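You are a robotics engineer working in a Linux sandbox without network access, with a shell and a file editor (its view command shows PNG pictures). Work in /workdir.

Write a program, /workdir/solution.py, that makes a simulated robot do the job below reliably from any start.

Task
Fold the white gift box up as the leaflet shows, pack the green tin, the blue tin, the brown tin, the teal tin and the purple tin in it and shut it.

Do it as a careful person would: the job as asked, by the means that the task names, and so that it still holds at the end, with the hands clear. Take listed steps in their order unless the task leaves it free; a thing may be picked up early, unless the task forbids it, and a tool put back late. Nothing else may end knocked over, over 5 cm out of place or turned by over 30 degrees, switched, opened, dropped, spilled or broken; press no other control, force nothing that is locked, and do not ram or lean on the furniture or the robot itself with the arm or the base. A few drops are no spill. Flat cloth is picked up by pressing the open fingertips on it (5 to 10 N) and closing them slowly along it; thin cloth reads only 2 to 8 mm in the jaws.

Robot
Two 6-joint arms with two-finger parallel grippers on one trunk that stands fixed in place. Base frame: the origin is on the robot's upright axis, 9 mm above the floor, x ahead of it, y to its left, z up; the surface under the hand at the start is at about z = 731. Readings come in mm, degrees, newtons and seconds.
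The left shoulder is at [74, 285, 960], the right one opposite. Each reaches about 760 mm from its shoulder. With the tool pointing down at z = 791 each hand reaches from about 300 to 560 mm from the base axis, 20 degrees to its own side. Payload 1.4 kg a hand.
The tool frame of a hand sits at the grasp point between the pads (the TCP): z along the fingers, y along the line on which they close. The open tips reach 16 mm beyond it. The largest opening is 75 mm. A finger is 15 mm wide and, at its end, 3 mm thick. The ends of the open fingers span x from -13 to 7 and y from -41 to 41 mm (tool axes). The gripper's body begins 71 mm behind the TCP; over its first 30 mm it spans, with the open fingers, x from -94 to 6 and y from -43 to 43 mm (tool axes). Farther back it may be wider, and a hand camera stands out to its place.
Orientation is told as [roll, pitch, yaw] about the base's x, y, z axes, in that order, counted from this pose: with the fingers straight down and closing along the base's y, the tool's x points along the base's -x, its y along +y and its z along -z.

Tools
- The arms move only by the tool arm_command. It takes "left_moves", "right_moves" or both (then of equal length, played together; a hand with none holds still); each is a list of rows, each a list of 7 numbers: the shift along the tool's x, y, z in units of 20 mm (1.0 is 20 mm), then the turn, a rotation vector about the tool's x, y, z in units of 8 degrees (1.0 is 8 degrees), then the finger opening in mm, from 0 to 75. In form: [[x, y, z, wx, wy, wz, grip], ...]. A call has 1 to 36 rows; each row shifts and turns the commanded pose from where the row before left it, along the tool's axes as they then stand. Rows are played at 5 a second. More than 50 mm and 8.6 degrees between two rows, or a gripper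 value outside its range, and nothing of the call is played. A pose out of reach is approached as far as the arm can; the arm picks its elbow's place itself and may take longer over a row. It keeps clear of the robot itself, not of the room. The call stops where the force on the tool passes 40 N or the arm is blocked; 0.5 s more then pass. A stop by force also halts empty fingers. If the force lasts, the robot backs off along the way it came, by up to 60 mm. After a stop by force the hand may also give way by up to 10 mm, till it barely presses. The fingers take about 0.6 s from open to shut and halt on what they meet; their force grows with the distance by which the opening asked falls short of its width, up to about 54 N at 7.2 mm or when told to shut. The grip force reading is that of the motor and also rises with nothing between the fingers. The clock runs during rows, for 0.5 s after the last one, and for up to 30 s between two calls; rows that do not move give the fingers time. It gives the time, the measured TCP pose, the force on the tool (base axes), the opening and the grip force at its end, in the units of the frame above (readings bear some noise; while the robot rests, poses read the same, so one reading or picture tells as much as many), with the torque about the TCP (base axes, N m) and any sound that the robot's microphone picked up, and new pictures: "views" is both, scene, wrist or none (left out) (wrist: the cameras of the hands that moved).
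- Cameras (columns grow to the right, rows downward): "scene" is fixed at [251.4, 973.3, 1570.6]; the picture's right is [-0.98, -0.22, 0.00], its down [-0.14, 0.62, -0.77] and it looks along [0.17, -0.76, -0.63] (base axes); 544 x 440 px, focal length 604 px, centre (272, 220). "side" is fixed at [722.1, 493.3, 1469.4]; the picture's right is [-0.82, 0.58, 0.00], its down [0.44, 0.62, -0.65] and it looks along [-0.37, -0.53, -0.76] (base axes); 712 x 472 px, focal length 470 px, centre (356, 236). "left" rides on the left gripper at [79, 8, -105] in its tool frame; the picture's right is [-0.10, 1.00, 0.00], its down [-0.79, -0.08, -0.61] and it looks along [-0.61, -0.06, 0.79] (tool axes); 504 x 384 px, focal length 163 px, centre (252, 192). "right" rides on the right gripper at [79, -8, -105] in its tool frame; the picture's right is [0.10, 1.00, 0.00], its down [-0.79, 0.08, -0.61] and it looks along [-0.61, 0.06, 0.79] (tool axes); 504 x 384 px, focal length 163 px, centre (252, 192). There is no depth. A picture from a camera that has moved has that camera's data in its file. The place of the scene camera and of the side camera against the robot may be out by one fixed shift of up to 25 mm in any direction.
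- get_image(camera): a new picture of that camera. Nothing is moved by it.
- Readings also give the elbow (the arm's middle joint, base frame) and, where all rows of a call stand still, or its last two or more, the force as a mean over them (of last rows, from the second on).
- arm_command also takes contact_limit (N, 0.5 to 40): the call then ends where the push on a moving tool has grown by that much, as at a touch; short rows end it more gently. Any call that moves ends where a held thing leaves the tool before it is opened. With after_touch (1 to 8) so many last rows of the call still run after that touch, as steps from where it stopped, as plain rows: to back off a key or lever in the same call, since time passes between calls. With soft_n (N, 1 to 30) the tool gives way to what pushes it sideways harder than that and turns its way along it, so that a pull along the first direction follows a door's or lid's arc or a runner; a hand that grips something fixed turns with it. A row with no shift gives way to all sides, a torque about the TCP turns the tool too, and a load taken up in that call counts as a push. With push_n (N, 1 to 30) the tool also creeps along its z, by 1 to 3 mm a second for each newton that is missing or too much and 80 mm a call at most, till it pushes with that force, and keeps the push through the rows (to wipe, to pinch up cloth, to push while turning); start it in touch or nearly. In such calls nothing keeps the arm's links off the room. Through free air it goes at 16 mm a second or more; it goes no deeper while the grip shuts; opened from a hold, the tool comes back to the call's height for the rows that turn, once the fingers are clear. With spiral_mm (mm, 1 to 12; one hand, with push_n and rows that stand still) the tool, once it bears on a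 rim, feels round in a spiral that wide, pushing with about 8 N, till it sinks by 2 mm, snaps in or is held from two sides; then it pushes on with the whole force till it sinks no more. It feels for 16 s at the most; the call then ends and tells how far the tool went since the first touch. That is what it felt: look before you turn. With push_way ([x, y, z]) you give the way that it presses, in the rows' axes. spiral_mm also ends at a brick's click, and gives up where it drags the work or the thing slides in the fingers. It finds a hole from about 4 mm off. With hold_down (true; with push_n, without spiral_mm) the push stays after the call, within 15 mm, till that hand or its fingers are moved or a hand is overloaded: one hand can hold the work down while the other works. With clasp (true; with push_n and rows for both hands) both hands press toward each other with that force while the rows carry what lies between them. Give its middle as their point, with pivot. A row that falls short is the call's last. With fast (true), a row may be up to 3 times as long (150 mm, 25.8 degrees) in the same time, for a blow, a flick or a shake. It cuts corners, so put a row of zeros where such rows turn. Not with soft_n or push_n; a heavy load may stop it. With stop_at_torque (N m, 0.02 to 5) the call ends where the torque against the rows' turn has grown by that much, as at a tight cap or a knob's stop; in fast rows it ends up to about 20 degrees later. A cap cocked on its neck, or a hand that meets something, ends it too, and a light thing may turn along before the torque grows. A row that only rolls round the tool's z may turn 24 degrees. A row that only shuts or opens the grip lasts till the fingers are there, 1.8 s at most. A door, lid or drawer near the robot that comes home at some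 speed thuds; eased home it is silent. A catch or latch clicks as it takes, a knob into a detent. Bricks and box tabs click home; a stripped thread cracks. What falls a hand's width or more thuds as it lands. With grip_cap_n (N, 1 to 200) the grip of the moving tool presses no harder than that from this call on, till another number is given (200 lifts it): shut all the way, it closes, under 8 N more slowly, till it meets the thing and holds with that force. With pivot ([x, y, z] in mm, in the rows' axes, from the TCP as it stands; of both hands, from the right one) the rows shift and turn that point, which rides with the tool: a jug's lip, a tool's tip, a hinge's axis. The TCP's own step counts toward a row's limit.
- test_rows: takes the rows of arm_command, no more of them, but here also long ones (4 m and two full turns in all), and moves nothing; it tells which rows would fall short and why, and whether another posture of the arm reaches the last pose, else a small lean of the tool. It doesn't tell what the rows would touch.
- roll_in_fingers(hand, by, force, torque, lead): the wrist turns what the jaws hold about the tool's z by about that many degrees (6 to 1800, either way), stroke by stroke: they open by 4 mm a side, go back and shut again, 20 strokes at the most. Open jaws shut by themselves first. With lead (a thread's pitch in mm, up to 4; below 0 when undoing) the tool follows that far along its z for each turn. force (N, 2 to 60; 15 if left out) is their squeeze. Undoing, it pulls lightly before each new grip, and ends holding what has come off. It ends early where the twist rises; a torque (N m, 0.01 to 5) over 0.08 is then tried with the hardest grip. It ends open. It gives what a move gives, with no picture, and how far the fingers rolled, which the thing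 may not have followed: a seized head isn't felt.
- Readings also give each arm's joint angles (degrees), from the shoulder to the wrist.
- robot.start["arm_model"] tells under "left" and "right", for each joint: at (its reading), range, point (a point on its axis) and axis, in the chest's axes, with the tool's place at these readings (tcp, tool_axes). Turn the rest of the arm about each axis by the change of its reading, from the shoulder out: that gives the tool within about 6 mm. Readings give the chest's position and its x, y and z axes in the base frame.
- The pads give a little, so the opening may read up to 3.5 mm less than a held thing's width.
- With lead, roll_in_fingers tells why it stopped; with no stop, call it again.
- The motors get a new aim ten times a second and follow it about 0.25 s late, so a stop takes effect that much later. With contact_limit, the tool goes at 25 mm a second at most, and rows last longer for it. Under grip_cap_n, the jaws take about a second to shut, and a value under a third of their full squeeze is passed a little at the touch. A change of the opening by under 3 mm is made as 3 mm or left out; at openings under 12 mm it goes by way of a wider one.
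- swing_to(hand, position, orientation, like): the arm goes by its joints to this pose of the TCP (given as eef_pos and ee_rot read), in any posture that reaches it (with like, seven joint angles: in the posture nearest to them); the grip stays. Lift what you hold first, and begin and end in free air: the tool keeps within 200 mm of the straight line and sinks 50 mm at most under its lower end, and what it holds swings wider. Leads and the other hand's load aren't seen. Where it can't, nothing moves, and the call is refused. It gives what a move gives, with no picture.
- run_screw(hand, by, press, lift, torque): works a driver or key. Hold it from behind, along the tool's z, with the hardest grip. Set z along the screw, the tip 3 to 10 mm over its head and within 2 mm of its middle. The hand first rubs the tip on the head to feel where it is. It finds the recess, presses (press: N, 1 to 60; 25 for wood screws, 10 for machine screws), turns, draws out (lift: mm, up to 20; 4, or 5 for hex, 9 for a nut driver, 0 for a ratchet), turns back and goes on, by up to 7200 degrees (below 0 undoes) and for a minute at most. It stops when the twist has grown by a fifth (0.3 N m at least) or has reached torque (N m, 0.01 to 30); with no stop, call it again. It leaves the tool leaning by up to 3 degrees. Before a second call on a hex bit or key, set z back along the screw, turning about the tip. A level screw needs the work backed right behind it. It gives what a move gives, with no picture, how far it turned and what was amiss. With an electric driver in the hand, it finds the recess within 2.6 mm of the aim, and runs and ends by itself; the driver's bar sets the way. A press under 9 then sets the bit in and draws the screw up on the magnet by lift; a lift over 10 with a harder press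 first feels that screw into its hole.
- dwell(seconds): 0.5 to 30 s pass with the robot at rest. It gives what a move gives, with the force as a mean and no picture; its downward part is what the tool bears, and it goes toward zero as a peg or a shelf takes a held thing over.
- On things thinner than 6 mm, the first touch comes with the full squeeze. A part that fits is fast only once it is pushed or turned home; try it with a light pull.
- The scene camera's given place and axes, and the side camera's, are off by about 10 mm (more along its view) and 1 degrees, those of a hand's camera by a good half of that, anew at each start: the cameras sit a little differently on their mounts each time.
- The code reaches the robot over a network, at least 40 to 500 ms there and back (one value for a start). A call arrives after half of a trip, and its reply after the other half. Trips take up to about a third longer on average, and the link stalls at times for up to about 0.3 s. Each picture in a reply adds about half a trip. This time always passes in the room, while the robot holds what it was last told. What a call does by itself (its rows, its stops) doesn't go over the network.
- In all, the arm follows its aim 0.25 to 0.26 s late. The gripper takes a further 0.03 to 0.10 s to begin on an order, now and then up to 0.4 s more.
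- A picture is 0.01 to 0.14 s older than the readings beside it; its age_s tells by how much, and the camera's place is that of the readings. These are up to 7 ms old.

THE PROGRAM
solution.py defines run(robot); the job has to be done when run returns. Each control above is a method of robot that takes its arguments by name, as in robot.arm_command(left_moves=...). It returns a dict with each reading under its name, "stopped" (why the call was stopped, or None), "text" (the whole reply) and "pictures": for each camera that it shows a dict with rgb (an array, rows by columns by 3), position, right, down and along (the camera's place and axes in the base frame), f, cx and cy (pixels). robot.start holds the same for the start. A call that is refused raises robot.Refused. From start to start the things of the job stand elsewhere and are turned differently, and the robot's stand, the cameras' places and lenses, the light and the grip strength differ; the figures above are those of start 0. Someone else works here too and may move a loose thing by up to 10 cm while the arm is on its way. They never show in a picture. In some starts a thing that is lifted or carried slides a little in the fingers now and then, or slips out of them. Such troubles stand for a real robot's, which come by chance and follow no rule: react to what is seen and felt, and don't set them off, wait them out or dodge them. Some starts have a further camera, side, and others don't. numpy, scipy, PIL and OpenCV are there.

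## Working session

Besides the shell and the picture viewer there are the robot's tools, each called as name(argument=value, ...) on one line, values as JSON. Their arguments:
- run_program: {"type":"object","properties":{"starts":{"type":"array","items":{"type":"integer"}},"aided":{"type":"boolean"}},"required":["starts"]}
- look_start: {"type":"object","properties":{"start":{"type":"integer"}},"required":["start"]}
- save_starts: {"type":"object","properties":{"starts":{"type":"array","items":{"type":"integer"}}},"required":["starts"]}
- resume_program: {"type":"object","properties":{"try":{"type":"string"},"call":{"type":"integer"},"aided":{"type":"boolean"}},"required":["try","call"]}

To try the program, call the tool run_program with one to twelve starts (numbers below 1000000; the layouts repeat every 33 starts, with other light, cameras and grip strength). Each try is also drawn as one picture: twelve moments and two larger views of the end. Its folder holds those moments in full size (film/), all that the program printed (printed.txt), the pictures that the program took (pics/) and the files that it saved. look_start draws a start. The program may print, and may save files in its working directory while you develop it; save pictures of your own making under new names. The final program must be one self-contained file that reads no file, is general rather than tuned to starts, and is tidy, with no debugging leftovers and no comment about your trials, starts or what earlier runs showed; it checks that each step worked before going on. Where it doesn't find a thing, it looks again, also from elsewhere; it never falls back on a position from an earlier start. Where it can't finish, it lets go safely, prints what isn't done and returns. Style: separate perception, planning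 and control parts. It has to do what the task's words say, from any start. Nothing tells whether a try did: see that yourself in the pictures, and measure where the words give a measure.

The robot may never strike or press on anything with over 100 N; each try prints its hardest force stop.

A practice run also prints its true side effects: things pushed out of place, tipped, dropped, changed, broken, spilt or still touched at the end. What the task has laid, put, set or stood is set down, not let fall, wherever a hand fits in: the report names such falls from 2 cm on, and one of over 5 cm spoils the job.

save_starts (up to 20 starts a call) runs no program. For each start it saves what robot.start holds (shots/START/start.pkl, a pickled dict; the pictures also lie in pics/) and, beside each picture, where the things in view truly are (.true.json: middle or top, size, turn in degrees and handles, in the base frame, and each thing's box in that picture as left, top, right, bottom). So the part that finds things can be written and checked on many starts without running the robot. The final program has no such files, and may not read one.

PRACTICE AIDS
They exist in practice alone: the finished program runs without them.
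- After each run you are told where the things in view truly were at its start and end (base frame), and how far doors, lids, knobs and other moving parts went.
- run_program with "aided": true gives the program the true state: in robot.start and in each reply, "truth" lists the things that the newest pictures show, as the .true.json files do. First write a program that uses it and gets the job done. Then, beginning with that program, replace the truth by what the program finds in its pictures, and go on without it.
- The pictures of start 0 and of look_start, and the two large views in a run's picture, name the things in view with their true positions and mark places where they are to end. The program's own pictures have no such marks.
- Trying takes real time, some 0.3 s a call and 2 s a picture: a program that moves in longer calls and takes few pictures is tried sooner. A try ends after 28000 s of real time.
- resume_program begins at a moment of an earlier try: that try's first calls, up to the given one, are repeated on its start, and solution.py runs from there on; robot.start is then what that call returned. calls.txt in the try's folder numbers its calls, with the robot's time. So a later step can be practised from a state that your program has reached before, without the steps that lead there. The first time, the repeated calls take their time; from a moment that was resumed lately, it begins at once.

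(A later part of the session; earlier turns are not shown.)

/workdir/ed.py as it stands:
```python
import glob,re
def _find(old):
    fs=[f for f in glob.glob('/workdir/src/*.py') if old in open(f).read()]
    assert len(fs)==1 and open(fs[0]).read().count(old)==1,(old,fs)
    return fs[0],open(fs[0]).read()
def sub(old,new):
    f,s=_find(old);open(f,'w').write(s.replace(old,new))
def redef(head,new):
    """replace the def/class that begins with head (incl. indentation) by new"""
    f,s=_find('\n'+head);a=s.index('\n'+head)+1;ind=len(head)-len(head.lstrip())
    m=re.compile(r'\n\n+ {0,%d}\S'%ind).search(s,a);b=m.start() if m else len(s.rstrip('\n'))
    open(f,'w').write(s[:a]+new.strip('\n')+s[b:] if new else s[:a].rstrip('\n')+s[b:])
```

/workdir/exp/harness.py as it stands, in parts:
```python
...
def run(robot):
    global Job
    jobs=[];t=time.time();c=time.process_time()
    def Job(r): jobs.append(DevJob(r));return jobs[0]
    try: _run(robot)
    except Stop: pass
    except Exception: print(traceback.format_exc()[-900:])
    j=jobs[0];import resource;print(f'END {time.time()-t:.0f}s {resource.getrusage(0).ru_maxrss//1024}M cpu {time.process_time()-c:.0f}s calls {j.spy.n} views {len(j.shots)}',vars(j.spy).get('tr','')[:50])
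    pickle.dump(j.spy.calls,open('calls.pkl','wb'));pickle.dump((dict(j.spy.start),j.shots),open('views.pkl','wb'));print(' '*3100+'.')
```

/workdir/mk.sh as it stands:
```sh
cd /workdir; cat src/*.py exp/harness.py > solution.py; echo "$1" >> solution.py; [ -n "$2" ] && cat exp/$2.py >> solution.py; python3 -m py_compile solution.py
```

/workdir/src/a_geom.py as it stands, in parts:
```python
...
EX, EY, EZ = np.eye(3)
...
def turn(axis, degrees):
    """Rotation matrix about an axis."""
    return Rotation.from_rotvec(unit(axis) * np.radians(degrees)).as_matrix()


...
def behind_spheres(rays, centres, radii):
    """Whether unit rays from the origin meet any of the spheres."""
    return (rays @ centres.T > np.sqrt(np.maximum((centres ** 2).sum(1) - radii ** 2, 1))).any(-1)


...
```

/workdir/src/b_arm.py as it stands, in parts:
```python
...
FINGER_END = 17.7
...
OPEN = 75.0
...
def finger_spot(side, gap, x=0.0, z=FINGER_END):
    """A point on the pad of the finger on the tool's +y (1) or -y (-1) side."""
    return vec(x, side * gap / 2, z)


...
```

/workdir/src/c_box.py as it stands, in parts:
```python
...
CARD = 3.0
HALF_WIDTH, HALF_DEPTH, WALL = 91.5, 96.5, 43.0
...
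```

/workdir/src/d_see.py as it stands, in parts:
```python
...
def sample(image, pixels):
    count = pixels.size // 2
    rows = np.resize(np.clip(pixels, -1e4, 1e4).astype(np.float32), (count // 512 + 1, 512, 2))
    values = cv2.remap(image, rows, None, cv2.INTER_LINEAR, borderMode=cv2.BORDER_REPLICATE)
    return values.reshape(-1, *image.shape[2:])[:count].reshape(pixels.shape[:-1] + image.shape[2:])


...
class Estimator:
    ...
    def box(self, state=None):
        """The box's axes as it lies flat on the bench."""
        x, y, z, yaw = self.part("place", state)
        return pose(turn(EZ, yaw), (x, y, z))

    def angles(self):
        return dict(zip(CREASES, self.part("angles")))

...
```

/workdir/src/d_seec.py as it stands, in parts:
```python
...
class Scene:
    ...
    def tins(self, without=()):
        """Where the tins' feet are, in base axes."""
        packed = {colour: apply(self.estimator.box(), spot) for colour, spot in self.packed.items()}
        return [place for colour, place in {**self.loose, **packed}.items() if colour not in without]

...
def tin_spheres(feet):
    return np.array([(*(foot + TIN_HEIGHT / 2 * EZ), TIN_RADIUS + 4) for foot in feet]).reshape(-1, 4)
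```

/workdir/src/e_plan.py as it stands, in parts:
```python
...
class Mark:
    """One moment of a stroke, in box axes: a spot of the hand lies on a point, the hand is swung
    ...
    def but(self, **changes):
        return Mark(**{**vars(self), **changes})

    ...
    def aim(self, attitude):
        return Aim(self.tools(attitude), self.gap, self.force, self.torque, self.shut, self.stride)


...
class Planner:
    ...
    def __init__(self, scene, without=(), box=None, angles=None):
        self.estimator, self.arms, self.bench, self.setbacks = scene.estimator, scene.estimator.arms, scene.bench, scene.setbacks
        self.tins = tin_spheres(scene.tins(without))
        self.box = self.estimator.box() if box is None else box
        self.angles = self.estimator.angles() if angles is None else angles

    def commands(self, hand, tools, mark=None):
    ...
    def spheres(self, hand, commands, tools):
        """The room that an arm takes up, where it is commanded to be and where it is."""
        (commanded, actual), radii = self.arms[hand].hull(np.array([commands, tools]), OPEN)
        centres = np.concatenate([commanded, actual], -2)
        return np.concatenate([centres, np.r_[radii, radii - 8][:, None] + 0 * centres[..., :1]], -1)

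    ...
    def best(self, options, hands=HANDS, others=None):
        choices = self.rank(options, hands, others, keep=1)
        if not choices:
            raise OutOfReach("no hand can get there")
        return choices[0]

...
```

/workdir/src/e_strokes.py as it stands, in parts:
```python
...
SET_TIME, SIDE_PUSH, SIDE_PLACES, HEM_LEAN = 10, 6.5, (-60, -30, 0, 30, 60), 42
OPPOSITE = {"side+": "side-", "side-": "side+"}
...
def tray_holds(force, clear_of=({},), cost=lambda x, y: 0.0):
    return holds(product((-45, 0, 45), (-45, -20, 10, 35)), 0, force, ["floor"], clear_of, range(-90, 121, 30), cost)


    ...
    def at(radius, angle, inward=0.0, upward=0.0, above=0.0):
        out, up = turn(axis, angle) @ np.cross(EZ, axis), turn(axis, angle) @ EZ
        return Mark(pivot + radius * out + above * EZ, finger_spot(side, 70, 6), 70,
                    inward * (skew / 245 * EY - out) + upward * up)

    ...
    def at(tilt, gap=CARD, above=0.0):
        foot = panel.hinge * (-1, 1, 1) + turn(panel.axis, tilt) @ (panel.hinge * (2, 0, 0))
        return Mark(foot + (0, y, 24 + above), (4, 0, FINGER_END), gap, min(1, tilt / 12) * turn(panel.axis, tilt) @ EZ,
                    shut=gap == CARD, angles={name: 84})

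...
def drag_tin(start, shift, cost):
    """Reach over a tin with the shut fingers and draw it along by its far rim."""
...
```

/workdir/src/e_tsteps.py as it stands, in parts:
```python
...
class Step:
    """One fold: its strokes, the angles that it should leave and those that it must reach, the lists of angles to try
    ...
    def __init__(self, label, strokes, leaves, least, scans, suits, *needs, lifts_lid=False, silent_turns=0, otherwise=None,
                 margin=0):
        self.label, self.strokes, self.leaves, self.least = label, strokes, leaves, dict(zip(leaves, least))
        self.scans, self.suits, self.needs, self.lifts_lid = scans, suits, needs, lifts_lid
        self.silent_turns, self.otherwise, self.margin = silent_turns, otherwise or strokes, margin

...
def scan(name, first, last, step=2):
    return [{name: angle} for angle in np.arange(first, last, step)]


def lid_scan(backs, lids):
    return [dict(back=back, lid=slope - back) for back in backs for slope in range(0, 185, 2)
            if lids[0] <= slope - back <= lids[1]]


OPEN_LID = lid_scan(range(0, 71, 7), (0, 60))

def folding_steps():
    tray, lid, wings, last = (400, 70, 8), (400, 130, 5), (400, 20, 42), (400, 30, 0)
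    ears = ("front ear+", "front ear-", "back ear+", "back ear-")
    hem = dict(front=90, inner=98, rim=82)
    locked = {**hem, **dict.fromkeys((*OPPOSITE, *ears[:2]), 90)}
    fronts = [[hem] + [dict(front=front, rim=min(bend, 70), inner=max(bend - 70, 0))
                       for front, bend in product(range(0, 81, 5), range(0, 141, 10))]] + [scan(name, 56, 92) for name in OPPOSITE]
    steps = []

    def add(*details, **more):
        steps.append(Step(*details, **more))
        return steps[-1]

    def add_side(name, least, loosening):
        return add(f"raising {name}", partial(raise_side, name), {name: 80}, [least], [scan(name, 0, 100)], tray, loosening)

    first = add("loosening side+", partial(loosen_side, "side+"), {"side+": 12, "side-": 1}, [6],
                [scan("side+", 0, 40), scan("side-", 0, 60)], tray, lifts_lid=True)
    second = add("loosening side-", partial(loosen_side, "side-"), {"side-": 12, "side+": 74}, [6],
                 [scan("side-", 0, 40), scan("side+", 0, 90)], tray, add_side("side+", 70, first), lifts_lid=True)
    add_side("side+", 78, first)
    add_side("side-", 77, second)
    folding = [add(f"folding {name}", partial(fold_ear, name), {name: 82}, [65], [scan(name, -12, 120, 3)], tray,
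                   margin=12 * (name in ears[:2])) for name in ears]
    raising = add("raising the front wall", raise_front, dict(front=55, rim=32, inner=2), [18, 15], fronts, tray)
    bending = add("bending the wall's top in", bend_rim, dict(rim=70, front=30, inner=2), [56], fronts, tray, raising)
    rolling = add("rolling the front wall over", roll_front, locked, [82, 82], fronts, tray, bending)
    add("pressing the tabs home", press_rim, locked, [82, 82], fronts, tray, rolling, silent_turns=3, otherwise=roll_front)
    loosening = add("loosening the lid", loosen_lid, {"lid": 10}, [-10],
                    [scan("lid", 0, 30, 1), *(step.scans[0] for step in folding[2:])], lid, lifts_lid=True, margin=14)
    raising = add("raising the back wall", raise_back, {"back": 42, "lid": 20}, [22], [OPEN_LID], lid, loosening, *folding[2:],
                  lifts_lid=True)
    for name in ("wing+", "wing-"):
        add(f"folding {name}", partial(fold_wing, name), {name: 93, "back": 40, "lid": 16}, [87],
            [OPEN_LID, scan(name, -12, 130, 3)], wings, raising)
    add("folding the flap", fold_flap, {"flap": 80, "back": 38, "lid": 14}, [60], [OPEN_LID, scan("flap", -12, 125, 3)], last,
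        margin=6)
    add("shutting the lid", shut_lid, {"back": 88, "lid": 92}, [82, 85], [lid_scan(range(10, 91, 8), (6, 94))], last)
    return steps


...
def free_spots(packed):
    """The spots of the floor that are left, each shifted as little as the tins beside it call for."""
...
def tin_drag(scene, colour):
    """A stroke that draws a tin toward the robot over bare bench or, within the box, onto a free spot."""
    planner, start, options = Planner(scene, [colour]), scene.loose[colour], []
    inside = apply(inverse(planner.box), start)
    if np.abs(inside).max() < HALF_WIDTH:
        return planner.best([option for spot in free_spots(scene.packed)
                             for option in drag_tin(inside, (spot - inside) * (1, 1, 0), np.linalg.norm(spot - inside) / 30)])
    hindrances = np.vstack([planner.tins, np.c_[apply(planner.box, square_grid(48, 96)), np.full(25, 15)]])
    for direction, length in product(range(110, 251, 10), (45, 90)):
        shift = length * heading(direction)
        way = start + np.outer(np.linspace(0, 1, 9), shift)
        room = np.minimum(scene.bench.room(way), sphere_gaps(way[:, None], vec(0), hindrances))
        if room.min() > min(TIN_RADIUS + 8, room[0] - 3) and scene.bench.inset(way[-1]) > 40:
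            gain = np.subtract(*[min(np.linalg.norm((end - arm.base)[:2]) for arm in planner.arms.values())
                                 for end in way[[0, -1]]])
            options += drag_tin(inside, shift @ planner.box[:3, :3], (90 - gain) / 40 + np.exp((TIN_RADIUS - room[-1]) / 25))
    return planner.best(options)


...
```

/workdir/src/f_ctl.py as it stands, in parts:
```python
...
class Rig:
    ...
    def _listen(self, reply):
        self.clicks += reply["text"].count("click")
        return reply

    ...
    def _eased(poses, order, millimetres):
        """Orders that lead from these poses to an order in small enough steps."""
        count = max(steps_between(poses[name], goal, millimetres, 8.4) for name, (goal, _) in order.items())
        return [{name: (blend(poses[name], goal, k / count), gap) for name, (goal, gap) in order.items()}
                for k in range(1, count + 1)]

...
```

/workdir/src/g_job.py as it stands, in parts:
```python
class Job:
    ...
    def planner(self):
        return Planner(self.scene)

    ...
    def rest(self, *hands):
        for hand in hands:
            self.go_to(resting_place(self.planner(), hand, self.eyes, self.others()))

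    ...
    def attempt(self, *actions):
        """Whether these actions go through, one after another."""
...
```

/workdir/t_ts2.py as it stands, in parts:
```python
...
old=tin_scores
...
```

```bash
cd /workdir && awk 'length>120{print FILENAME":"FNR":"$0}' src/*.py | sed 's/^src\///'
```

```text
c_box.py:34:    front_ear = Panel("side+", [(95.2, -93.3), (95.2, -149.3), (123, -149.3), (133.4, -129.5), (133.4, -93.3)], [0, 1, 2, 3])
c_box.py:36:    wing = Panel("lid", [(87.7, 145), (102, 152.5), (113, 165), (123.3, 184), (123.3, 304), (87.7, 319)], [0, 1, 2, 3, 4])
d_see.py:37:        a, b = (ndimage.gaussian_filter(np.bincount(bins[mask], minlength=1200).reshape(30, 40) / max(1, mask.sum()), (2, 0.8))
d_see.py:302:        covered = behind_spheres(rays, centres, spheres[:, 3]) | (faces.min(0).max(-1, initial=0) < faces.max(0).min(-1))
d_see.py:347:        """Take in that the fingertip at a spot of a hand bears on something of that height; gives how far off that was."""
d_see.py:376:                    rates[:6, index] = np.r_[apply(inverse(camera), moved[:3, 3]), rotation_between(camera, moved)] / 0.01
d_see.py:412:        return np.array([view.edge_evidence(outline.pixels, outline.normals) + 0.06 * card[view.silhouette(angles)].sum()
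d_see.py:449:            outline = self._outline(view, hidden, camera, self.part("angles") + change[6:], ~self.edges.hanging_on(without))
d_seeb.py:17:    inside, outside = np.maximum(sample(likeness, on - step), sample(likeness, on - step / 2)), sample(likeness, on + step)
d_seeb.py:38:        grid = np.concatenate([tin_scores(*sight, part, colour) for part in np.array_split(feet, len(feet) // 4000 + 1)])
d_seeb.py:72:        taken = ndimage.binary_opening(~clear & (local[..., 0] > 10) & (points[..., 0] > CHEST[1, 0] + 30), np.ones((4, 6)))
d_seec.py:82:        """Take from each list of trials the one that the pictures bear out best. The lid isn't down while packed tins show."""
e_plan.py:126:        self.estimator, self.arms, self.bench, self.setbacks = scene.estimator, scene.estimator.arms, scene.bench, scene.setbacks
e_plan.py:158:        own = np.linalg.norm(checked[:, :count, None] - checked[:, None, -4:], axis=-1) - radii[:count, None] - radii[-4:]
e_plan.py:256:            short = sum(np.maximum(0, room - (1 - share) * np.maximum(0, room + 2 - ends[kind][nearer_end]) - gaps[kind])
e_plan.py:265:                shorter = rate([end + share * (corner - end) for end, share, corner in zip((first, last), shares, rated[2])])
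e_strokes.py:48:    return ([at(12, 0).but(stride=15, then="settle"), at(5, 0), at(0, 0), at(0, 3), at(0, 6).but(then="feel"), at(0, 3)])
e_strokes.py:106:    """Sweep a side wall in over the floor as far as it goes. One that has been bent before yields more easily at first."""
e_strokes.py:158:            return Mark(panel.hinge + swing @ (0, y, CARD / 2 + above), (4, 0, FINGER_END), gap, -down * EZ, swing=swing,
e_strokes.py:166:    return [Option(script(name, y), poses, ["floor", name], np.clip((angles[name] - angles[opposite] - 2) / 4, 0, 1.2), hover=85,
e_strokes.py:167:                   bends={name: 89}, x=PANELS[name].hinge[0]) for name, opposite in OPPOSITE.items() for y in (0, 25, 45, 60)]
e_strokes.py:172:    options = [Option(script(x, side), attitudes([facing], (0, 10, 20, 32), cost=lambda _, pitch, __: (pitch / 60) ** 2),
e_strokes.py:185:            return Mark(apply(panel_frames(bent)["inner"], (x, -187, 0)) + lap * pad[:, 1] - out * EY, finger_spot(side, OPEN, 4),
e_strokes.py:186:                        OPEN, force * pad[:, 2], swing=turn(EX, HEM_LEAN), angles=bent, carry=tilt, support=support, stride=12)
e_strokes.py:191:        marks += [at(first + share * (second - first), 2.5 * share * tilted, 0, tilted * (1 - share), 0) for share in np.linspace(0, 1, 5)]
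e_strokes.py:210:        return Mark(apply(panel_frames(now)["inner"], (0, -168, CARD / 2)), (4, 0, FINGER_END + out), gap, (0, inward, -down),
e_strokes.py:211:                    swing=turn(EX, 90 - front - rim - inner), torque=-0.012 * down * EX, angles=now, shut=gap == CARD, stride=12)
e_strokes.py:214:    marks = ([at(*first, gap=50, out=35), at(*first, gap=50).but(then="settle")] + [at(*first, gap=gap) for gap in (30, 15, 8)]
e_strokes.py:217:             + [at(*row) for row in np.linspace(laid, raised, 8)] + [at(*rest), at(*rest, gap=30), at(*rest, gap=30, out=55)])
e_strokes.py:224:    with the other one. Then clasp the two walls with the inner fingertip leading, which brings the tabs over their slots."""
e_strokes.py:229:            return Mark(top + (WALL - height) * pad[:, 1] - out * EY, finger_spot(side, gap, 4), gap, push * pad[:, 2] - down * EZ,
e_strokes.py:230:                        swing=turn(EX, lean), angles=dict(front=front) if lean > 30 else dict(front=90, rim=90, inner=90), stride=8)
e_strokes.py:234:        rolling += [at(OPEN, HEM_LEAN, 5.5 * share, front=first + share * (90 - first)) for share in np.linspace(0, 1, 7)]
e_strokes.py:239:        marks = rolling if angles["front"] < 82 else [at(50, -10, 0, 0, 55, out=12).but(then="settle"), at(50, -10, 0, 0, 11, out=20)]
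e_strokes.py:243:        return marks + [at(24, -6, 0, 3, 11, out=7).but(stride=4), at(60, 0, 0, 0, 11, out=25), at(60, 0, 0, 0, 100, out=25).but(stride=20)]
e_strokes.py:250:    turns, costs = attitudes((-120, -105, -90, -75, -60, 60, 75, 90, 105, 120), [0], cost=lambda facing, *_: cos(facing) ** 2)
e_strokes.py:258:                + ending([at(47, force) for force in np.arange(12, 30.1, 1.5)], 3) + [at(47, force) for force in (24, 18, 12, 6, 0)] + [at(100)])
e_strokes.py:326:                   cost=ahead / 100 + 0.2 * (rise == 0)) for ahead in (0, 25, 50) for rise in (0, 15, 30)], tray_holds(15)
e_strokes.py:345:        return Mark(apply(frame, (0, LID_HINGE + along, -out)), (-1, -gap / 2 - 1, FINGER_END), gap, force * frame[:3, 2],
e_strokes.py:346:                    swing=turn(EX, np.interp(back + lid, (45, 90), (-25, 0))), angles=dict(back=back, lid=lid), stride=12)
e_strokes.py:349:    rows = [(42, 20 + slack, 150, 0.3), (60, 26 + slack, 150, 0.5), (72, 30 + slack, 100, 1, 30), (82, 32 + slack, 60, 1.5, 50),
e_strokes.py:406:            return Mark((x, y, height), (0, 0, FINGER_END), gap, shut=shut, carry=blend(np.eye(4), slide, share), stride=20)
e_strokes.py:446:        return [at(-beyond, 42).but(then="settle"), at(-beyond, 20, 5), at(4 - beyond, 12, 3), at(end, 12), at(end - 8, 16),
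e_strokes.py:450:                   attitudes([azimuth(shift) + 90 * side], (0, -12, 12), [side * lean], lambda _, pitch, __: abs(pitch) / 30),
e_strokes.py:451:                   ["floor"], cost + (lean / 62) ** 4 + (15 - beyond) / 6, goal=start + shift, script=partial(script, lean, beyond))
e_strokes.py:452:            for lean, beyond, side in product((0, 20, 40, 50, 56, 62), (15, 9, 3, -5), (1, -1)) if beyond > 5 or lean > 50]
e_tsteps.py:11:    def __init__(self, label, strokes, leaves, least, scans, suits, *needs, lifts_lid=False, silent_turns=0, otherwise=None,
e_tsteps.py:40:                       for front, bend in product(range(0, 81, 5), range(0, 141, 10))]] + [scan(name, 56, 92) for name in OPPOSITE]
e_tsteps.py:48:        return add(f"raising {name}", partial(raise_side, name), {name: 80}, [least], [scan(name, 0, 100)], tray, loosening)
e_tsteps.py:61:    add("pressing the tabs home", press_rim, locked, [82, 82], fronts, tray, rolling, silent_turns=3, otherwise=roll_front)
e_tsteps.py:64:    raising = add("raising the back wall", raise_back, {"back": 42, "lid": 20}, [22], [OPEN_LID], lid, loosening, *folding[2:],
e_tsteps.py:69:    add("folding the flap", fold_flap, {"flap": 80, "back": 38, "lid": 14}, [60], [OPEN_LID, scan("flap", -12, 125, 3)], last,
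e_tsteps.py:93:    return np.vstack(rims + [apply(frames[name], PANELS[name].outline.mean(0) + square_grid(50, 50)) for name in ("floor", "lid")])
e_tsteps.py:166:        strokes = planner.best_pair(*(slide_blank(slide, places, 50, 6) for places in ((-165, -118, -50), (180, 240, 295))))
e_tsteps.py:183:        choices = planner.rank(carry_tin(*apply(to_box, [scene.loose[colour], spots[0]]), planner.angles["side+"] > 45), keep=1)
e_tsteps.py:208:                             for option in drag_tin(inside, (spot - inside) * (1, 1, 0), np.linalg.norm(spot - inside) / 30)])
e_tsteps.py:217:            options += drag_tin(inside, shift @ planner.box[:3, :3], (90 - gain) / 40 + np.exp((TIN_RADIUS - room[-1]) / 25))
e_tsteps.py:225:    choices = planner.rank([option for spot in free_spots(scene.packed) for option in carry_tin(start, spot, True)], keep=1)
e_tsteps.py:251:    corners = np.vstack([apply(planner.box @ frame, PANELS[name].outline) for name, frame in panel_frames(planner.angles).items()])
f_ctl.py:82:        self.reply, self.stop = self._listen(reply), reply["stopped"] or "".join(re.findall(".*out of reach.*", reply["text"]))
f_ctl.py:121:                orders = self._eased(self.commanded, rest[0], 20) + [{**rest[0], **order} for order in rest[1:] + orders]
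g_job.py:11:        self.eyes = [vec(*picture["position"]) for name, picture in robot.start["pictures"].items() if name not in HANDS]
g_job.py:90:        return {other_hand(hand): planner.spheres(hand, self.rig.commanded[hand], self.rig.tool(hand)) for hand in HANDS}
g_job.py:106:        taken = np.vstack([self.others()[idle], *planner.spheres(choice.hand, planner.commands(choice.hand, choice.tools), choice.tools)])
g_job.py:128:                box, force = self.estimator.box(), mark.support * braced.force - (1 - mark.support / 2) * aim.force * (1, 1, 0)
g_job.py:186:        rig.play({hand: [Aim(tool, aim.gap, shut=aim.shut, stride=8), Aim(tool, gap, stride=8), Aim(pose(None, away) @ tool, gap, stride=15)]})
g_job.py:192:        moves = ([partial(self.unload, choice.hand) for choice in engaged] + [partial(self.let_go, choice) for choice in engaged]
g_job.py:259:        angles = accumulate([step.leaves for step in steps], lambda bent, more: {**bent, **more}, initial=self.estimator.angles())
g_job.py:260:        return all(step_cost(Planner(self.scene, angles=bent), step) < FAIR for step, bent in zip(steps[:together], angles))
g_job.py:316:            if colour not in scene.loose or not self.attempt(partial(self.move_tin, colour, partial(tin_packing, scene, colour))):
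```

```bash
cd /workdir && rm -rf src_bak_114 && cp -r src src_bak_114 && cat > /tmp/wrap.py <<'EOF'
"""wrap long code lines at the best bracket-internal break; AST must stay the same"""
import tokenize,io,ast,glob
def breaks(src):
    toks=list(tokenize.generate_tokens(io.StringIO(src).readline));stack=[];out={};lam=0;fs=0
    for i,t in enumerate(toks):
        if t.type==tokenize.FSTRING_END: fs-=1
        if stack and not fs and t.type not in(tokenize.NL,tokenize.COMMENT) and toks[i-1].end[0]==t.start[0]:
            p=toks[i-1];kind=None
            if t.string in('for',) : kind=0
            elif p.string==',' and not stack[-1][2]: kind=1
            elif t.string in('if','else','or','and') and t.type==tokenize.NAME: kind=1.5
            elif t.string in('+','-','|','&') and t.type==tokenize.OP and p.end[1]<t.start[1] and toks[i+1].start[1]>t.end[1]: kind=2
            if kind is not None: out.setdefault(t.start[0],[]).append((len(stack),kind,t.start[1],stack[-1][1]+1))
        if t.type==tokenize.FSTRING_START: fs+=1
        if t.type==tokenize.OP and t.string in'([{': stack.append([*t.start,0])
        elif t.type==tokenize.OP and t.string in')]}': stack.pop()
        elif stack and t.string in('lambda','for'): stack[-1][2]=1
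        elif stack and t.string in(':','in'): stack[-1][2]=0
        if t.type in(tokenize.NL,): out.setdefault(('open',t.start[0]),[s[1] for s in stack if s[0]==t.start[0]])
    return out
for f in sorted(glob.glob('/workdir/src/*.py')):
    src=open(f).read();L=src.split('\n');B=breaks(src)
    for n,l in enumerate(L,1):
        if len(l)>120:
            c=[b for b in B.get(n,[]) if b[2]<=121 and b[3]+len(l)-b[2]<=120 and b[2]-b[3]>8 and all(o<b[2] for o in B.get(('open',n),[]))]
            if not c: print('MANUAL',f[13:],l);continue
            d,k,col,ind=min(c,key=lambda b:(b[0],b[1],max(b[2],b[3]+len(l)-b[2]+12)));L[n-1]=l[:col].rstrip()+'\n'+' '*ind+l[col:]
            if ind>45: print('DEEP',f[13:]+'\n'+L[n-1])
    new='\n'.join(L);assert ast.dump(ast.parse(new))==ast.dump(ast.parse(src));open(f,'w').write(new)
EOF
python3 /tmp/wrap.py
```

```text
MANUAL d_see.py         """Take in that the fingertip at a spot of a hand bears on something of that height; gives how far off that was."""
MANUAL d_seec.py         """Take from each list of trials the one that the pictures bear out best. The lid isn't down while packed tins show."""
MANUAL e_plan.py         self.estimator, self.arms, self.bench, self.setbacks = scene.estimator, scene.estimator.arms, scene.bench, scene.setbacks
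MANUAL e_strokes.py     """Sweep a side wall in over the floor as far as it goes. One that has been bent before yields more easily at first."""
MANUAL e_strokes.py     with the other one. Then clasp the two walls with the inner fingertip leading, which brings the tabs over their slots."""
DEEP e_strokes.py
        marks = rolling if angles["front"] < 82 else [at(50, -10, 0, 0, 55, out=12).but(then="settle"),
                                                      at(50, -10, 0, 0, 11, out=20)]
DEEP e_tsteps.py
                       for front, bend in product(range(0, 81, 5), range(0, 141, 10))]] + [scan(name, 56, 92)
                                                                                           for name in OPPOSITE]
DEEP e_tsteps.py
                             for option in drag_tin(inside, (spot - inside) * (1, 1, 0),
                                                    np.linalg.norm(spot - inside) / 30)])
DEEP f_ctl.py
        self.reply, self.stop = self._listen(reply), reply["stopped"] or "".join(re.findall(".*out of reach.*",
                                                                                            reply["text"]))
DEEP f_ctl.py
                orders = self._eased(self.commanded, rest[0], 20) + [{**rest[0], **order}
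                                                                     for order in rest[1:] + orders]
MANUAL g_job.py                 box, force = self.estimator.box(), mark.support * braced.force - (1 - mark.support / 2) * aim.force * (1, 1, 0)
DEEP g_job.py
            if colour not in scene.loose or not self.attempt(partial(self.move_tin, colour,
                                                                     partial(tin_packing, scene, colour))):
```

```bash
cd /workdir && python3 - <<'EOF'
exec(open('/workdir/ed.py').read())
sub('''bears on something of that height; gives how far off that was."""''','''bears on something of that height;
        gives how far off that was."""''')
sub('''bear out best. The lid isn't down while packed tins show."""''','''bear out best.
        The lid isn't down while packed tins show."""''')
sub('''        self.estimator, self.arms, self.bench, self.setbacks = scene.estimator, scene.estimator.arms, scene.bench, scene.setbacks
        self.tins = tin_spheres(scene.tins(without))''','''        self.estimator, self.arms, self.bench = scene.estimator, scene.estimator.arms, scene.bench
        self.tins, self.setbacks = tin_spheres(scene.tins(without)), scene.setbacks''')
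sub('''as far as it goes. One that has been bent before yields more easily at first."""''','''as far as it goes.
    One that has been bent before yields more easily at first."""''')
sub('''    with the other one. Then clasp the two walls with the inner fingertip leading, which brings the tabs over their slots."""''','''    with the other one. Then clasp the two walls with the inner fingertip leading, which brings the tabs
    over their slots."""''')
sub('''        marks = rolling if angles["front"] < 82 else [at(50, -10, 0, 0, 55, out=12).but(then="settle"),
                                                      at(50, -10, 0, 0, 11, out=20)]''','''        straddling = [at(50, -10, 0, 0, 55, out=12).but(then="settle"), at(50, -10, 0, 0, 11, out=20)]
        marks = rolling if angles["front"] < 82 else straddling''')
sub('''                       for front, bend in product(range(0, 81, 5), range(0, 141, 10))]] + [scan(name, 56, 92)
                                                                                           for name in OPPOSITE]''','''                       for front, bend in product(range(0, 81, 5), range(0, 141, 10))]]
    fronts += [scan(name, 56, 92) for name in OPPOSITE]''')
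sub('''        return planner.best([option for spot in free_spots(scene.packed)
                             for option in drag_tin(inside, (spot - inside) * (1, 1, 0),
                                                    np.linalg.norm(spot - inside) / 30)])''','''        shifts = [(spot - inside) * (1, 1, 0) for spot in free_spots(scene.packed)]
        return planner.best([option for shift in shifts
                             for option in drag_tin(inside, shift, np.linalg.norm(shift) / 30)])''')
sub('''        self.reply, self.stop = self._listen(reply), reply["stopped"] or "".join(re.findall(".*out of reach.*",
                                                                                            reply["text"]))''','''        self.reply = self._listen(reply)
        self.stop = reply["stopped"] or "".join(re.findall(".*out of reach.*", reply["text"]))''')
sub('''                orders = self._eased(self.commanded, rest[0], 20) + [{**rest[0], **order}
                                                                     for order in rest[1:] + orders]''','''                orders = (self._eased(self.commanded, rest[0], 20)
                          + [{**rest[0], **order} for order in rest[1:] + orders])''')
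sub('''                box, force = self.estimator.box(), mark.support * braced.force - (1 - mark.support / 2) * aim.force * (1, 1, 0)
''','''                box = self.estimator.box()
                force = mark.support * braced.force - (1 - mark.support / 2) * aim.force * (1, 1, 0)
''')
sub('''            if colour not in scene.loose or not self.attempt(partial(self.move_tin, colour,
                                                                     partial(tin_packing, scene, colour))):''','''            move = partial(self.move_tin, colour, partial(tin_packing, scene, colour))
            if colour not in scene.loose or not self.attempt(move):''')
sub('''import re
from contextlib''','''"""Folds a flat gift box up, packs five tins in it and shuts it.

Perception keeps one estimate of the box's place, its crease angles and the errors of the arms and cameras,
by fitting a jointed model of the blank to the pictures. Planning writes each fold as a stroke in the box's axes
and picks the hands, attitudes and ways for it. Control plays the strokes on the soft arms and checks each one.
Lengths are in mm, angles in degrees and forces in newtons.
"""
import re
from contextlib''')
EOF
awk 'length>120{print FILENAME":"FNR":"$0}' src/*.py; diff -r src_bak_114 src | grep '^>' | sed -n 8,400p | cut -c3- | grep -v '^ *$' | head -170
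```

```text
    front_ear = Panel("side+", [(95.2, -93.3), (95.2, -149.3), (123, -149.3), (133.4, -129.5), (133.4, -93.3)],
                      [0, 1, 2, 3])
    wing = Panel("lid", [(87.7, 145), (102, 152.5), (113, 165), (123.3, 184), (123.3, 304), (87.7, 319)],
                 [0, 1, 2, 3, 4])
        a, b = (ndimage.gaussian_filter(np.bincount(bins[mask], minlength=1200).reshape(30, 40) / max(1, mask.sum()),
                                        (2, 0.8))
        covered = behind_spheres(rays, centres,
                                 spheres[:, 3]) | (faces.min(0).max(-1, initial=0) < faces.max(0).min(-1))
        """Take in that the fingertip at a spot of a hand bears on something of that height;
        gives how far off that was."""
                    rates[:6, index] = np.r_[apply(inverse(camera), moved[:3, 3]),
                                             rotation_between(camera, moved)] / 0.01
        return np.array([view.edge_evidence(outline.pixels, outline.normals)
                         + 0.06 * card[view.silhouette(angles)].sum()
            outline = self._outline(view, hidden, camera, self.part("angles") + change[6:],
                                    ~self.edges.hanging_on(without))
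    inside, outside = np.maximum(sample(likeness, on - step),
                                 sample(likeness, on - step / 2)), sample(likeness, on + step)
        grid = np.concatenate([tin_scores(*sight, part, colour)
                               for part in np.array_split(feet, len(feet) // 4000 + 1)])
        taken = ndimage.binary_opening(~clear & (local[..., 0] > 10) & (points[..., 0] > CHEST[1, 0] + 30),
                                       np.ones((4, 6)))
        """Take from each list of trials the one that the pictures bear out best.
        The lid isn't down while packed tins show."""
        self.estimator, self.arms, self.bench = scene.estimator, scene.estimator.arms, scene.bench
        self.tins, self.setbacks = tin_spheres(scene.tins(without)), scene.setbacks
        own = np.linalg.norm(checked[:, :count, None] - checked[:, None, -4:],
                             axis=-1) - radii[:count, None] - radii[-4:]
            short = sum(np.maximum(0, room - (1 - share) * np.maximum(0, room + 2 - ends[kind][nearer_end])
                                   - gaps[kind])
                shorter = rate([end + share * (corner - end)
                                for end, share, corner in zip((first, last), shares, rated[2])])
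    return ([at(12, 0).but(stride=15, then="settle"), at(5, 0), at(0, 0),
             at(0, 3), at(0, 6).but(then="feel"), at(0, 3)])
    """Sweep a side wall in over the floor as far as it goes.
    One that has been bent before yields more easily at first."""
            return Mark(panel.hinge + swing @ (0, y, CARD / 2 + above),
                        (4, 0, FINGER_END), gap, -down * EZ, swing=swing,
    return [Option(script(name, y), poses, ["floor", name],
                   np.clip((angles[name] - angles[opposite] - 2) / 4, 0, 1.2), hover=85,
                   bends={name: 89}, x=PANELS[name].hinge[0])
            for name, opposite in OPPOSITE.items() for y in (0, 25, 45, 60)]
    options = [Option(script(x, side),
                      attitudes([facing], (0, 10, 20, 32), cost=lambda _, pitch, __: (pitch / 60) ** 2),
            return Mark(apply(panel_frames(bent)["inner"], (x, -187, 0)) + lap * pad[:, 1] - out * EY,
                        finger_spot(side, OPEN, 4),
                        OPEN, force * pad[:, 2], swing=turn(EX, HEM_LEAN),
                        angles=bent, carry=tilt, support=support, stride=12)
        marks += [at(first + share * (second - first), 2.5 * share * tilted, 0, tilted * (1 - share), 0)
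                  for share in np.linspace(0, 1, 5)]
        return Mark(apply(panel_frames(now)["inner"], (0, -168, CARD / 2)),
                    (4, 0, FINGER_END + out), gap, (0, inward, -down),
                    swing=turn(EX, 90 - front - rim - inner), torque=-0.012 * down * EX,
                    angles=now, shut=gap == CARD, stride=12)
    marks = ([at(*first, gap=50, out=35), at(*first, gap=50).but(then="settle")]
             + [at(*first, gap=gap) for gap in (30, 15, 8)]
             + [at(*row) for row in np.linspace(laid, raised, 8)]
             + [at(*rest), at(*rest, gap=30), at(*rest, gap=30, out=55)])
    with the other one. Then clasp the two walls with the inner fingertip leading, which brings the tabs
    over their slots."""
            return Mark(top + (WALL - height) * pad[:, 1] - out * EY,
                        finger_spot(side, gap, 4), gap, push * pad[:, 2] - down * EZ,
                        swing=turn(EX, lean),
                        angles=dict(front=front) if lean > 30 else dict(front=90, rim=90, inner=90), stride=8)
        rolling += [at(OPEN, HEM_LEAN, 5.5 * share, front=first + share * (90 - first))
                    for share in np.linspace(0, 1, 7)]
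        straddling = [at(50, -10, 0, 0, 55, out=12).but(then="settle"), at(50, -10, 0, 0, 11, out=20)]
        marks = rolling if angles["front"] < 82 else straddling
        return marks + [at(24, -6, 0, 3, 11, out=7).but(stride=4), at(60, 0, 0, 0, 11, out=25),
                        at(60, 0, 0, 0, 100, out=25).but(stride=20)]
    turns, costs = attitudes((-120, -105, -90, -75, -60, 60, 75, 90, 105, 120), [0],
                             cost=lambda facing, *_: cos(facing) ** 2)
                + ending([at(47, force) for force in np.arange(12, 30.1, 1.5)], 3)
                + [at(47, force) for force in (24, 18, 12, 6, 0)] + [at(100)])
                   cost=ahead / 100 + 0.2 * (rise == 0)) for ahead in (0, 25, 50)
            for rise in (0, 15, 30)], tray_holds(15)
        return Mark(apply(frame, (0, LID_HINGE + along, -out)),
                    (-1, -gap / 2 - 1, FINGER_END), gap, force * frame[:3, 2],
                    swing=turn(EX, np.interp(back + lid, (45, 90), (-25, 0))),
                    angles=dict(back=back, lid=lid), stride=12)
    rows = [(42, 20 + slack, 150, 0.3), (60, 26 + slack, 150, 0.5),
            (72, 30 + slack, 100, 1, 30), (82, 32 + slack, 60, 1.5, 50),
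            return Mark((x, y, height), (0, 0, FINGER_END), gap, shut=shut,
                        carry=blend(np.eye(4), slide, share), stride=20)
        return [at(-beyond, 42).but(then="settle"), at(-beyond, 20, 5),
                at(4 - beyond, 12, 3), at(end, 12), at(end - 8, 16),
                   attitudes([azimuth(shift) + 90 * side], (0, -12, 12), [side * lean],
                             lambda _, pitch, __: abs(pitch) / 30),
                   ["floor"], cost + (lean / 62) ** 4 + (15 - beyond) / 6,
                   goal=start + shift, script=partial(script, lean, beyond))
            for lean, beyond, side in product((0, 20, 40, 50, 56, 62), (15, 9, 3, -5), (1, -1))
            if beyond > 5 or lean > 50]
    def __init__(self, label, strokes, leaves, least, scans, suits, *needs,
                 lifts_lid=False, silent_turns=0, otherwise=None,
                       for front, bend in product(range(0, 81, 5), range(0, 141, 10))]]
    fronts += [scan(name, 56, 92) for name in OPPOSITE]
        return add(f"raising {name}", partial(raise_side, name), {name: 80},
                   [least], [scan(name, 0, 100)], tray, loosening)
    add("pressing the tabs home", press_rim, locked, [82, 82], fronts,
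        tray, rolling, silent_turns=3, otherwise=roll_front)
    raising = add("raising the back wall", raise_back, {"back": 42, "lid": 20},
                  [22], [OPEN_LID], lid, loosening, *folding[2:],
    add("folding the flap", fold_flap, {"flap": 80, "back": 38, "lid": 14},
        [60], [OPEN_LID, scan("flap", -12, 125, 3)], last,
    return np.vstack(rims + [apply(frames[name], PANELS[name].outline.mean(0) + square_grid(50, 50))
                             for name in ("floor", "lid")])
        strokes = planner.best_pair(*(slide_blank(slide, places, 50, 6)
                                      for places in ((-165, -118, -50), (180, 240, 295))))
        choices = planner.rank(carry_tin(*apply(to_box, [scene.loose[colour], spots[0]]), planner.angles["side+"] > 45),
                               keep=1)
        shifts = [(spot - inside) * (1, 1, 0) for spot in free_spots(scene.packed)]
        return planner.best([option for shift in shifts
                             for option in drag_tin(inside, shift, np.linalg.norm(shift) / 30)])
            options += drag_tin(inside, shift @ planner.box[:3, :3],
                                (90 - gain) / 40 + np.exp((TIN_RADIUS - room[-1]) / 25))
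    choices = planner.rank([option for spot in free_spots(scene.packed) for option in carry_tin(start, spot, True)],
                           keep=1)
    corners = np.vstack([apply(planner.box @ frame, PANELS[name].outline)
                         for name, frame in panel_frames(planner.angles).items()])
        self.reply = self._listen(reply)
        self.stop = reply["stopped"] or "".join(re.findall(".*out of reach.*", reply["text"]))
                orders = (self._eased(self.commanded, rest[0], 20)
                          + [{**rest[0], **order} for order in rest[1:] + orders])
        self.eyes = [vec(*picture["position"])
                     for name, picture in robot.start["pictures"].items() if name not in HANDS]
        return {other_hand(hand): planner.spheres(hand, self.rig.commanded[hand], self.rig.tool(hand))
                for hand in HANDS}
        taken = np.vstack([self.others()[idle],
                           *planner.spheres(choice.hand, planner.commands(choice.hand, choice.tools), choice.tools)])
                box = self.estimator.box()
                force = mark.support * braced.force - (1 - mark.support / 2) * aim.force * (1, 1, 0)
        rig.play({hand: [Aim(tool, aim.gap, shut=aim.shut, stride=8), Aim(tool, gap, stride=8),
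                         Aim(pose(None, away) @ tool, gap, stride=15)]})
        moves = ([partial(self.unload, choice.hand) for choice in engaged]
                 + [partial(self.let_go, choice) for choice in engaged]
        angles = accumulate([step.leaves for step in steps], lambda bent, more: {**bent, **more},
                            initial=self.estimator.angles())
        return all(step_cost(Planner(self.scene, angles=bent), step) < FAIR
                   for step, bent in zip(steps[:together], angles))
            move = partial(self.move_tin, colour, partial(tin_packing, scene, colour))
            if colour not in scene.loose or not self.attempt(move):
```

```bash
cd /workdir && cat > /tmp/p3.py <<'EOF'
exec(open('/workdir/ed.py').read())
def rs(old,new):
    """whitespace-insensitive replace"""
    pat=re.compile(r'\s+'.join(map(re.escape,old.split())));n=0
    for f in glob.glob('/workdir/src/*.py'):
        s=open(f).read();t,k=pat.subn(lambda m:new,s);n+=k
        if k: open(f,'w').write(t)
    assert n==1,(n,old)
def rw(new): rs(new,new)
rs('covered = behind_spheres(rays, centres, spheres[:, 3]) | (faces.min(0).max(-1, initial=0) < faces.max(0).min(-1))','''covered = (behind_spheres(rays, centres, spheres[:, 3])
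                   | (faces.min(0).max(-1, initial=0) < faces.max(0).min(-1)))''')
rs('inside, outside = np.maximum(sample(likeness, on - step), sample(likeness, on - step / 2)), sample(likeness, on + step)','''inside = np.maximum(sample(likeness, on - step), sample(likeness, on - step / 2))
    outside = sample(likeness, on + step)''')
rs('own = np.linalg.norm(checked[:, :count, None] - checked[:, None, -4:], axis=-1) - radii[:count, None] - radii[-4:]','''own = (np.linalg.norm(checked[:, :count, None] - checked[:, None, -4:], axis=-1)
               - radii[:count, None] - radii[-4:])''')
rw('''return Mark(panel.hinge + swing @ (0, y, CARD / 2 + above), (4, 0, FINGER_END), gap, -down * EZ,
                        swing=swing, shut=gap == CARD, angles={name: angle}, stride=20)''')
rw('''finger_spot(side, OPEN, 4), OPEN, force * pad[:, 2], swing=turn(EX, HEM_LEAN),''')
rs('''return Mark(top + (WALL - height) * pad[:, 1] - out * EY, finger_spot(side, gap, 4), gap, push * pad[:, 2] - down * EZ, swing=turn(EX, lean),
 angles=dict(front=front) if lean > 30 else dict(front=90, rim=90, inner=90), stride=8)''','''bent = dict(front=front) if lean > 30 else dict(front=90, rim=90, inner=90)
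            return Mark(top + (WALL - height) * pad[:, 1] - out * EY, finger_spot(side, gap, 4), gap,
                        push * pad[:, 2] - down * EZ, swing=turn(EX, lean), angles=bent, stride=8)''')
rw('''cost=ahead / 100 + 0.2 * (rise == 0))
            for ahead in (0, 25, 50) for rise in (0, 15, 30)], tray_holds(15)''')
rw('''rows = [(42, 20 + slack, 150, 0.3), (60, 26 + slack, 150, 0.5), (72, 30 + slack, 100, 1, 30),
            (82, 32 + slack, 60, 1.5, 50), (90, 42 + slack / 2, 42, 2, 50)]''')
rw('''return [at(-beyond, 42).but(then="settle"), at(-beyond, 20, 5), at(4 - beyond, 12, 3), at(end, 12),
                at(end - 8, 16), at(end - 8, 75, 20)]''')
rw('''def __init__(self, label, strokes, leaves, least, scans, suits, *needs,
                 lifts_lid=False, silent_turns=0, otherwise=None, margin=0):''')
redef('def folding_steps():','''def folding_steps():
    tray, lid, wings, last = (400, 70, 8), (400, 130, 5), (400, 20, 42), (400, 30, 0)
    ears = ("front ear+", "front ear-", "back ear+", "back ear-")
    hem = dict(front=90, inner=98, rim=82)
    locked = {**hem, **dict.fromkeys((*OPPOSITE, *ears[:2]), 90)}
    fronts = [[hem] + [dict(front=front, rim=min(bend, 70), inner=max(bend - 70, 0))
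                       for front, bend in product(range(0, 81, 5), range(0, 141, 10))]]
    fronts += [scan(name, 56, 92) for name in OPPOSITE]
    steps = []

    def add(*details, **more):
        steps.append(Step(*details, **more))
        return steps[-1]

    def add_side(name, least, loosening):
        return add(f"raising {name}", partial(raise_side, name), {name: 80}, [least],
                   [scan(name, 0, 100)], tray, loosening)

    first = add("loosening side+", partial(loosen_side, "side+"), {"side+": 12, "side-": 1}, [6],
                [scan("side+", 0, 40), scan("side-", 0, 60)], tray, lifts_lid=True)
    raising = add_side("side+", 70, first)
    second = add("loosening side-", partial(loosen_side, "side-"), {"side-": 12, "side+": 74}, [6],
                 [scan("side-", 0, 40), scan("side+", 0, 90)], tray, raising, lifts_lid=True)
    add_side("side+", 78, first)
    add_side("side-", 77, second)
    folding = [add(f"folding {name}", partial(fold_ear, name), {name: 82}, [65],
                   [scan(name, -12, 120, 3)], tray, margin=12 * (name in ears[:2])) for name in ears]
    raising = add("raising the front wall", raise_front, dict(front=55, rim=32, inner=2), [18, 15], fronts, tray)
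    bending = add("bending the wall's top in", bend_rim, dict(rim=70, front=30, inner=2), [56], fronts, tray, raising)
    rolling = add("rolling the front wall over", roll_front, locked, [82, 82], fronts, tray, bending)
    add("pressing the tabs home", press_rim, locked, [82, 82], fronts, tray, rolling,
        silent_turns=3, otherwise=roll_front)
    loosening = add("loosening the lid", loosen_lid, {"lid": 10}, [-10],
                    [scan("lid", 0, 30, 1), *(step.scans[0] for step in folding[2:])], lid, lifts_lid=True, margin=14)
    raising = add("raising the back wall", raise_back, {"back": 42, "lid": 20}, [22],
                  [OPEN_LID], lid, loosening, *folding[2:], lifts_lid=True)
    for name in ("wing+", "wing-"):
        add(f"folding {name}", partial(fold_wing, name), {name: 93, "back": 40, "lid": 16}, [87],
            [OPEN_LID, scan(name, -12, 130, 3)], wings, raising)
    add("folding the flap", fold_flap, {"flap": 80, "back": 38, "lid": 14}, [60],
        [OPEN_LID, scan("flap", -12, 125, 3)], last, margin=6)
    add("shutting the lid", shut_lid, {"back": 88, "lid": 92}, [82, 85], [lid_scan(range(10, 91, 8), (6, 94))], last)
    return steps
''')
EOF
python3 /tmp/p3.py; cat > /tmp/cmp.py <<'EOF'
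import glob,numpy as np
def ld(d):
    g={};exec(''.join(open(f).read() for f in sorted(glob.glob(d+'/*.py'))),g);out=[];A=dict.fromkeys(g['CREASES'],0.)
    for s in g['folding_steps']():
        for opts in s.strokes(A)[:2]:
            for o in opts: out+=[np.r_[m.point,m.spot,m.gap,m.force,m.swing.ravel(),list(m.angles.values())] for m in o.marks]
        out.append(np.r_[list(s.least.values()),s.margin,len(s.needs),sum(map(len,s.scans))]);A={**A,**s.leaves}
    return np.concatenate(out)
a,b=ld('src'),ld('src_bak_114');print(a.shape,np.abs(a-b).max())
EOF
python3 /tmp/cmp.py; awk 'length>120' src/*.py | wc -l; ./mk.sh ""
```

```text
(116365,) 0.0
0
```

```bash
cd /workdir && ls && wc -l src/*.py && grep -n "# DEV" src/*.py && cat mk.sh
```

```text
__pycache__
bm
bm.py
bm_build.py
bm_comp.py
bm_ev.py
bm_ev2.py
bm_live.py
bmc0.pkl
bmc1.pkl
crop.py
data
dev.py
dr.sh
dry.py
ed.py
exp
last.sh
lg.sh
mk.sh
mont.py
mx.py
ov.py
pics
pl.py
qd.py
runs
shots
show.sh
sm.py
smoke.py
solution.py
src
src_bak_089
src_bak_108
src_bak_114
start0
t1.py
t_all.py
t_blk.py
t_bp.py
t_col.py
t_dbg.py
t_fb.py
t_feas.py
t_find.py
t_fit.py
t_hook.py
t_lk.py
t_map.py
t_plan.py
t_ra.py
t_ra2.py
t_sv.py
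t_sv2.py
t_tin.py
t_tinr.py
t_ts2.py
t_tsc.py
t_way.py
t_z.py
tab.py
top.py
tr.py
tr2.py
ts.py
tv.py
tv2.py
tv3.py
v
vw.py
   125 src/a_geom.py
   159 src/b_arm.py
    68 src/c_box.py
   474 src/d_see.py
   111 src/d_seeb.py
   130 src/d_seec.py
   289 src/e_plan.py
   477 src/e_strokes.py
   274 src/e_tsteps.py
   140 src/f_ctl.py
   341 src/g_job.py
  2588 total
src/d_see.py:469:        self.last = (view, hidden, outline, fits)  # DEV
src/e_plan.py:201:                                            least={kind: gap[k] for kind, gap in least.items()},  # DEV
src/e_plan.py:237:                    choice.least["other arm"] = gaps[index]  # DEV
src/g_job.py:157:        state == "gripped" or print("     miss", miss @ self.estimator.box()[:3, :3])  # DEV
cd /workdir; cat src/*.py exp/harness.py > solution.py; echo "$1" >> solution.py; [ -n "$2" ] && cat exp/$2.py >> solution.py; python3 -m py_compile solution.py
```

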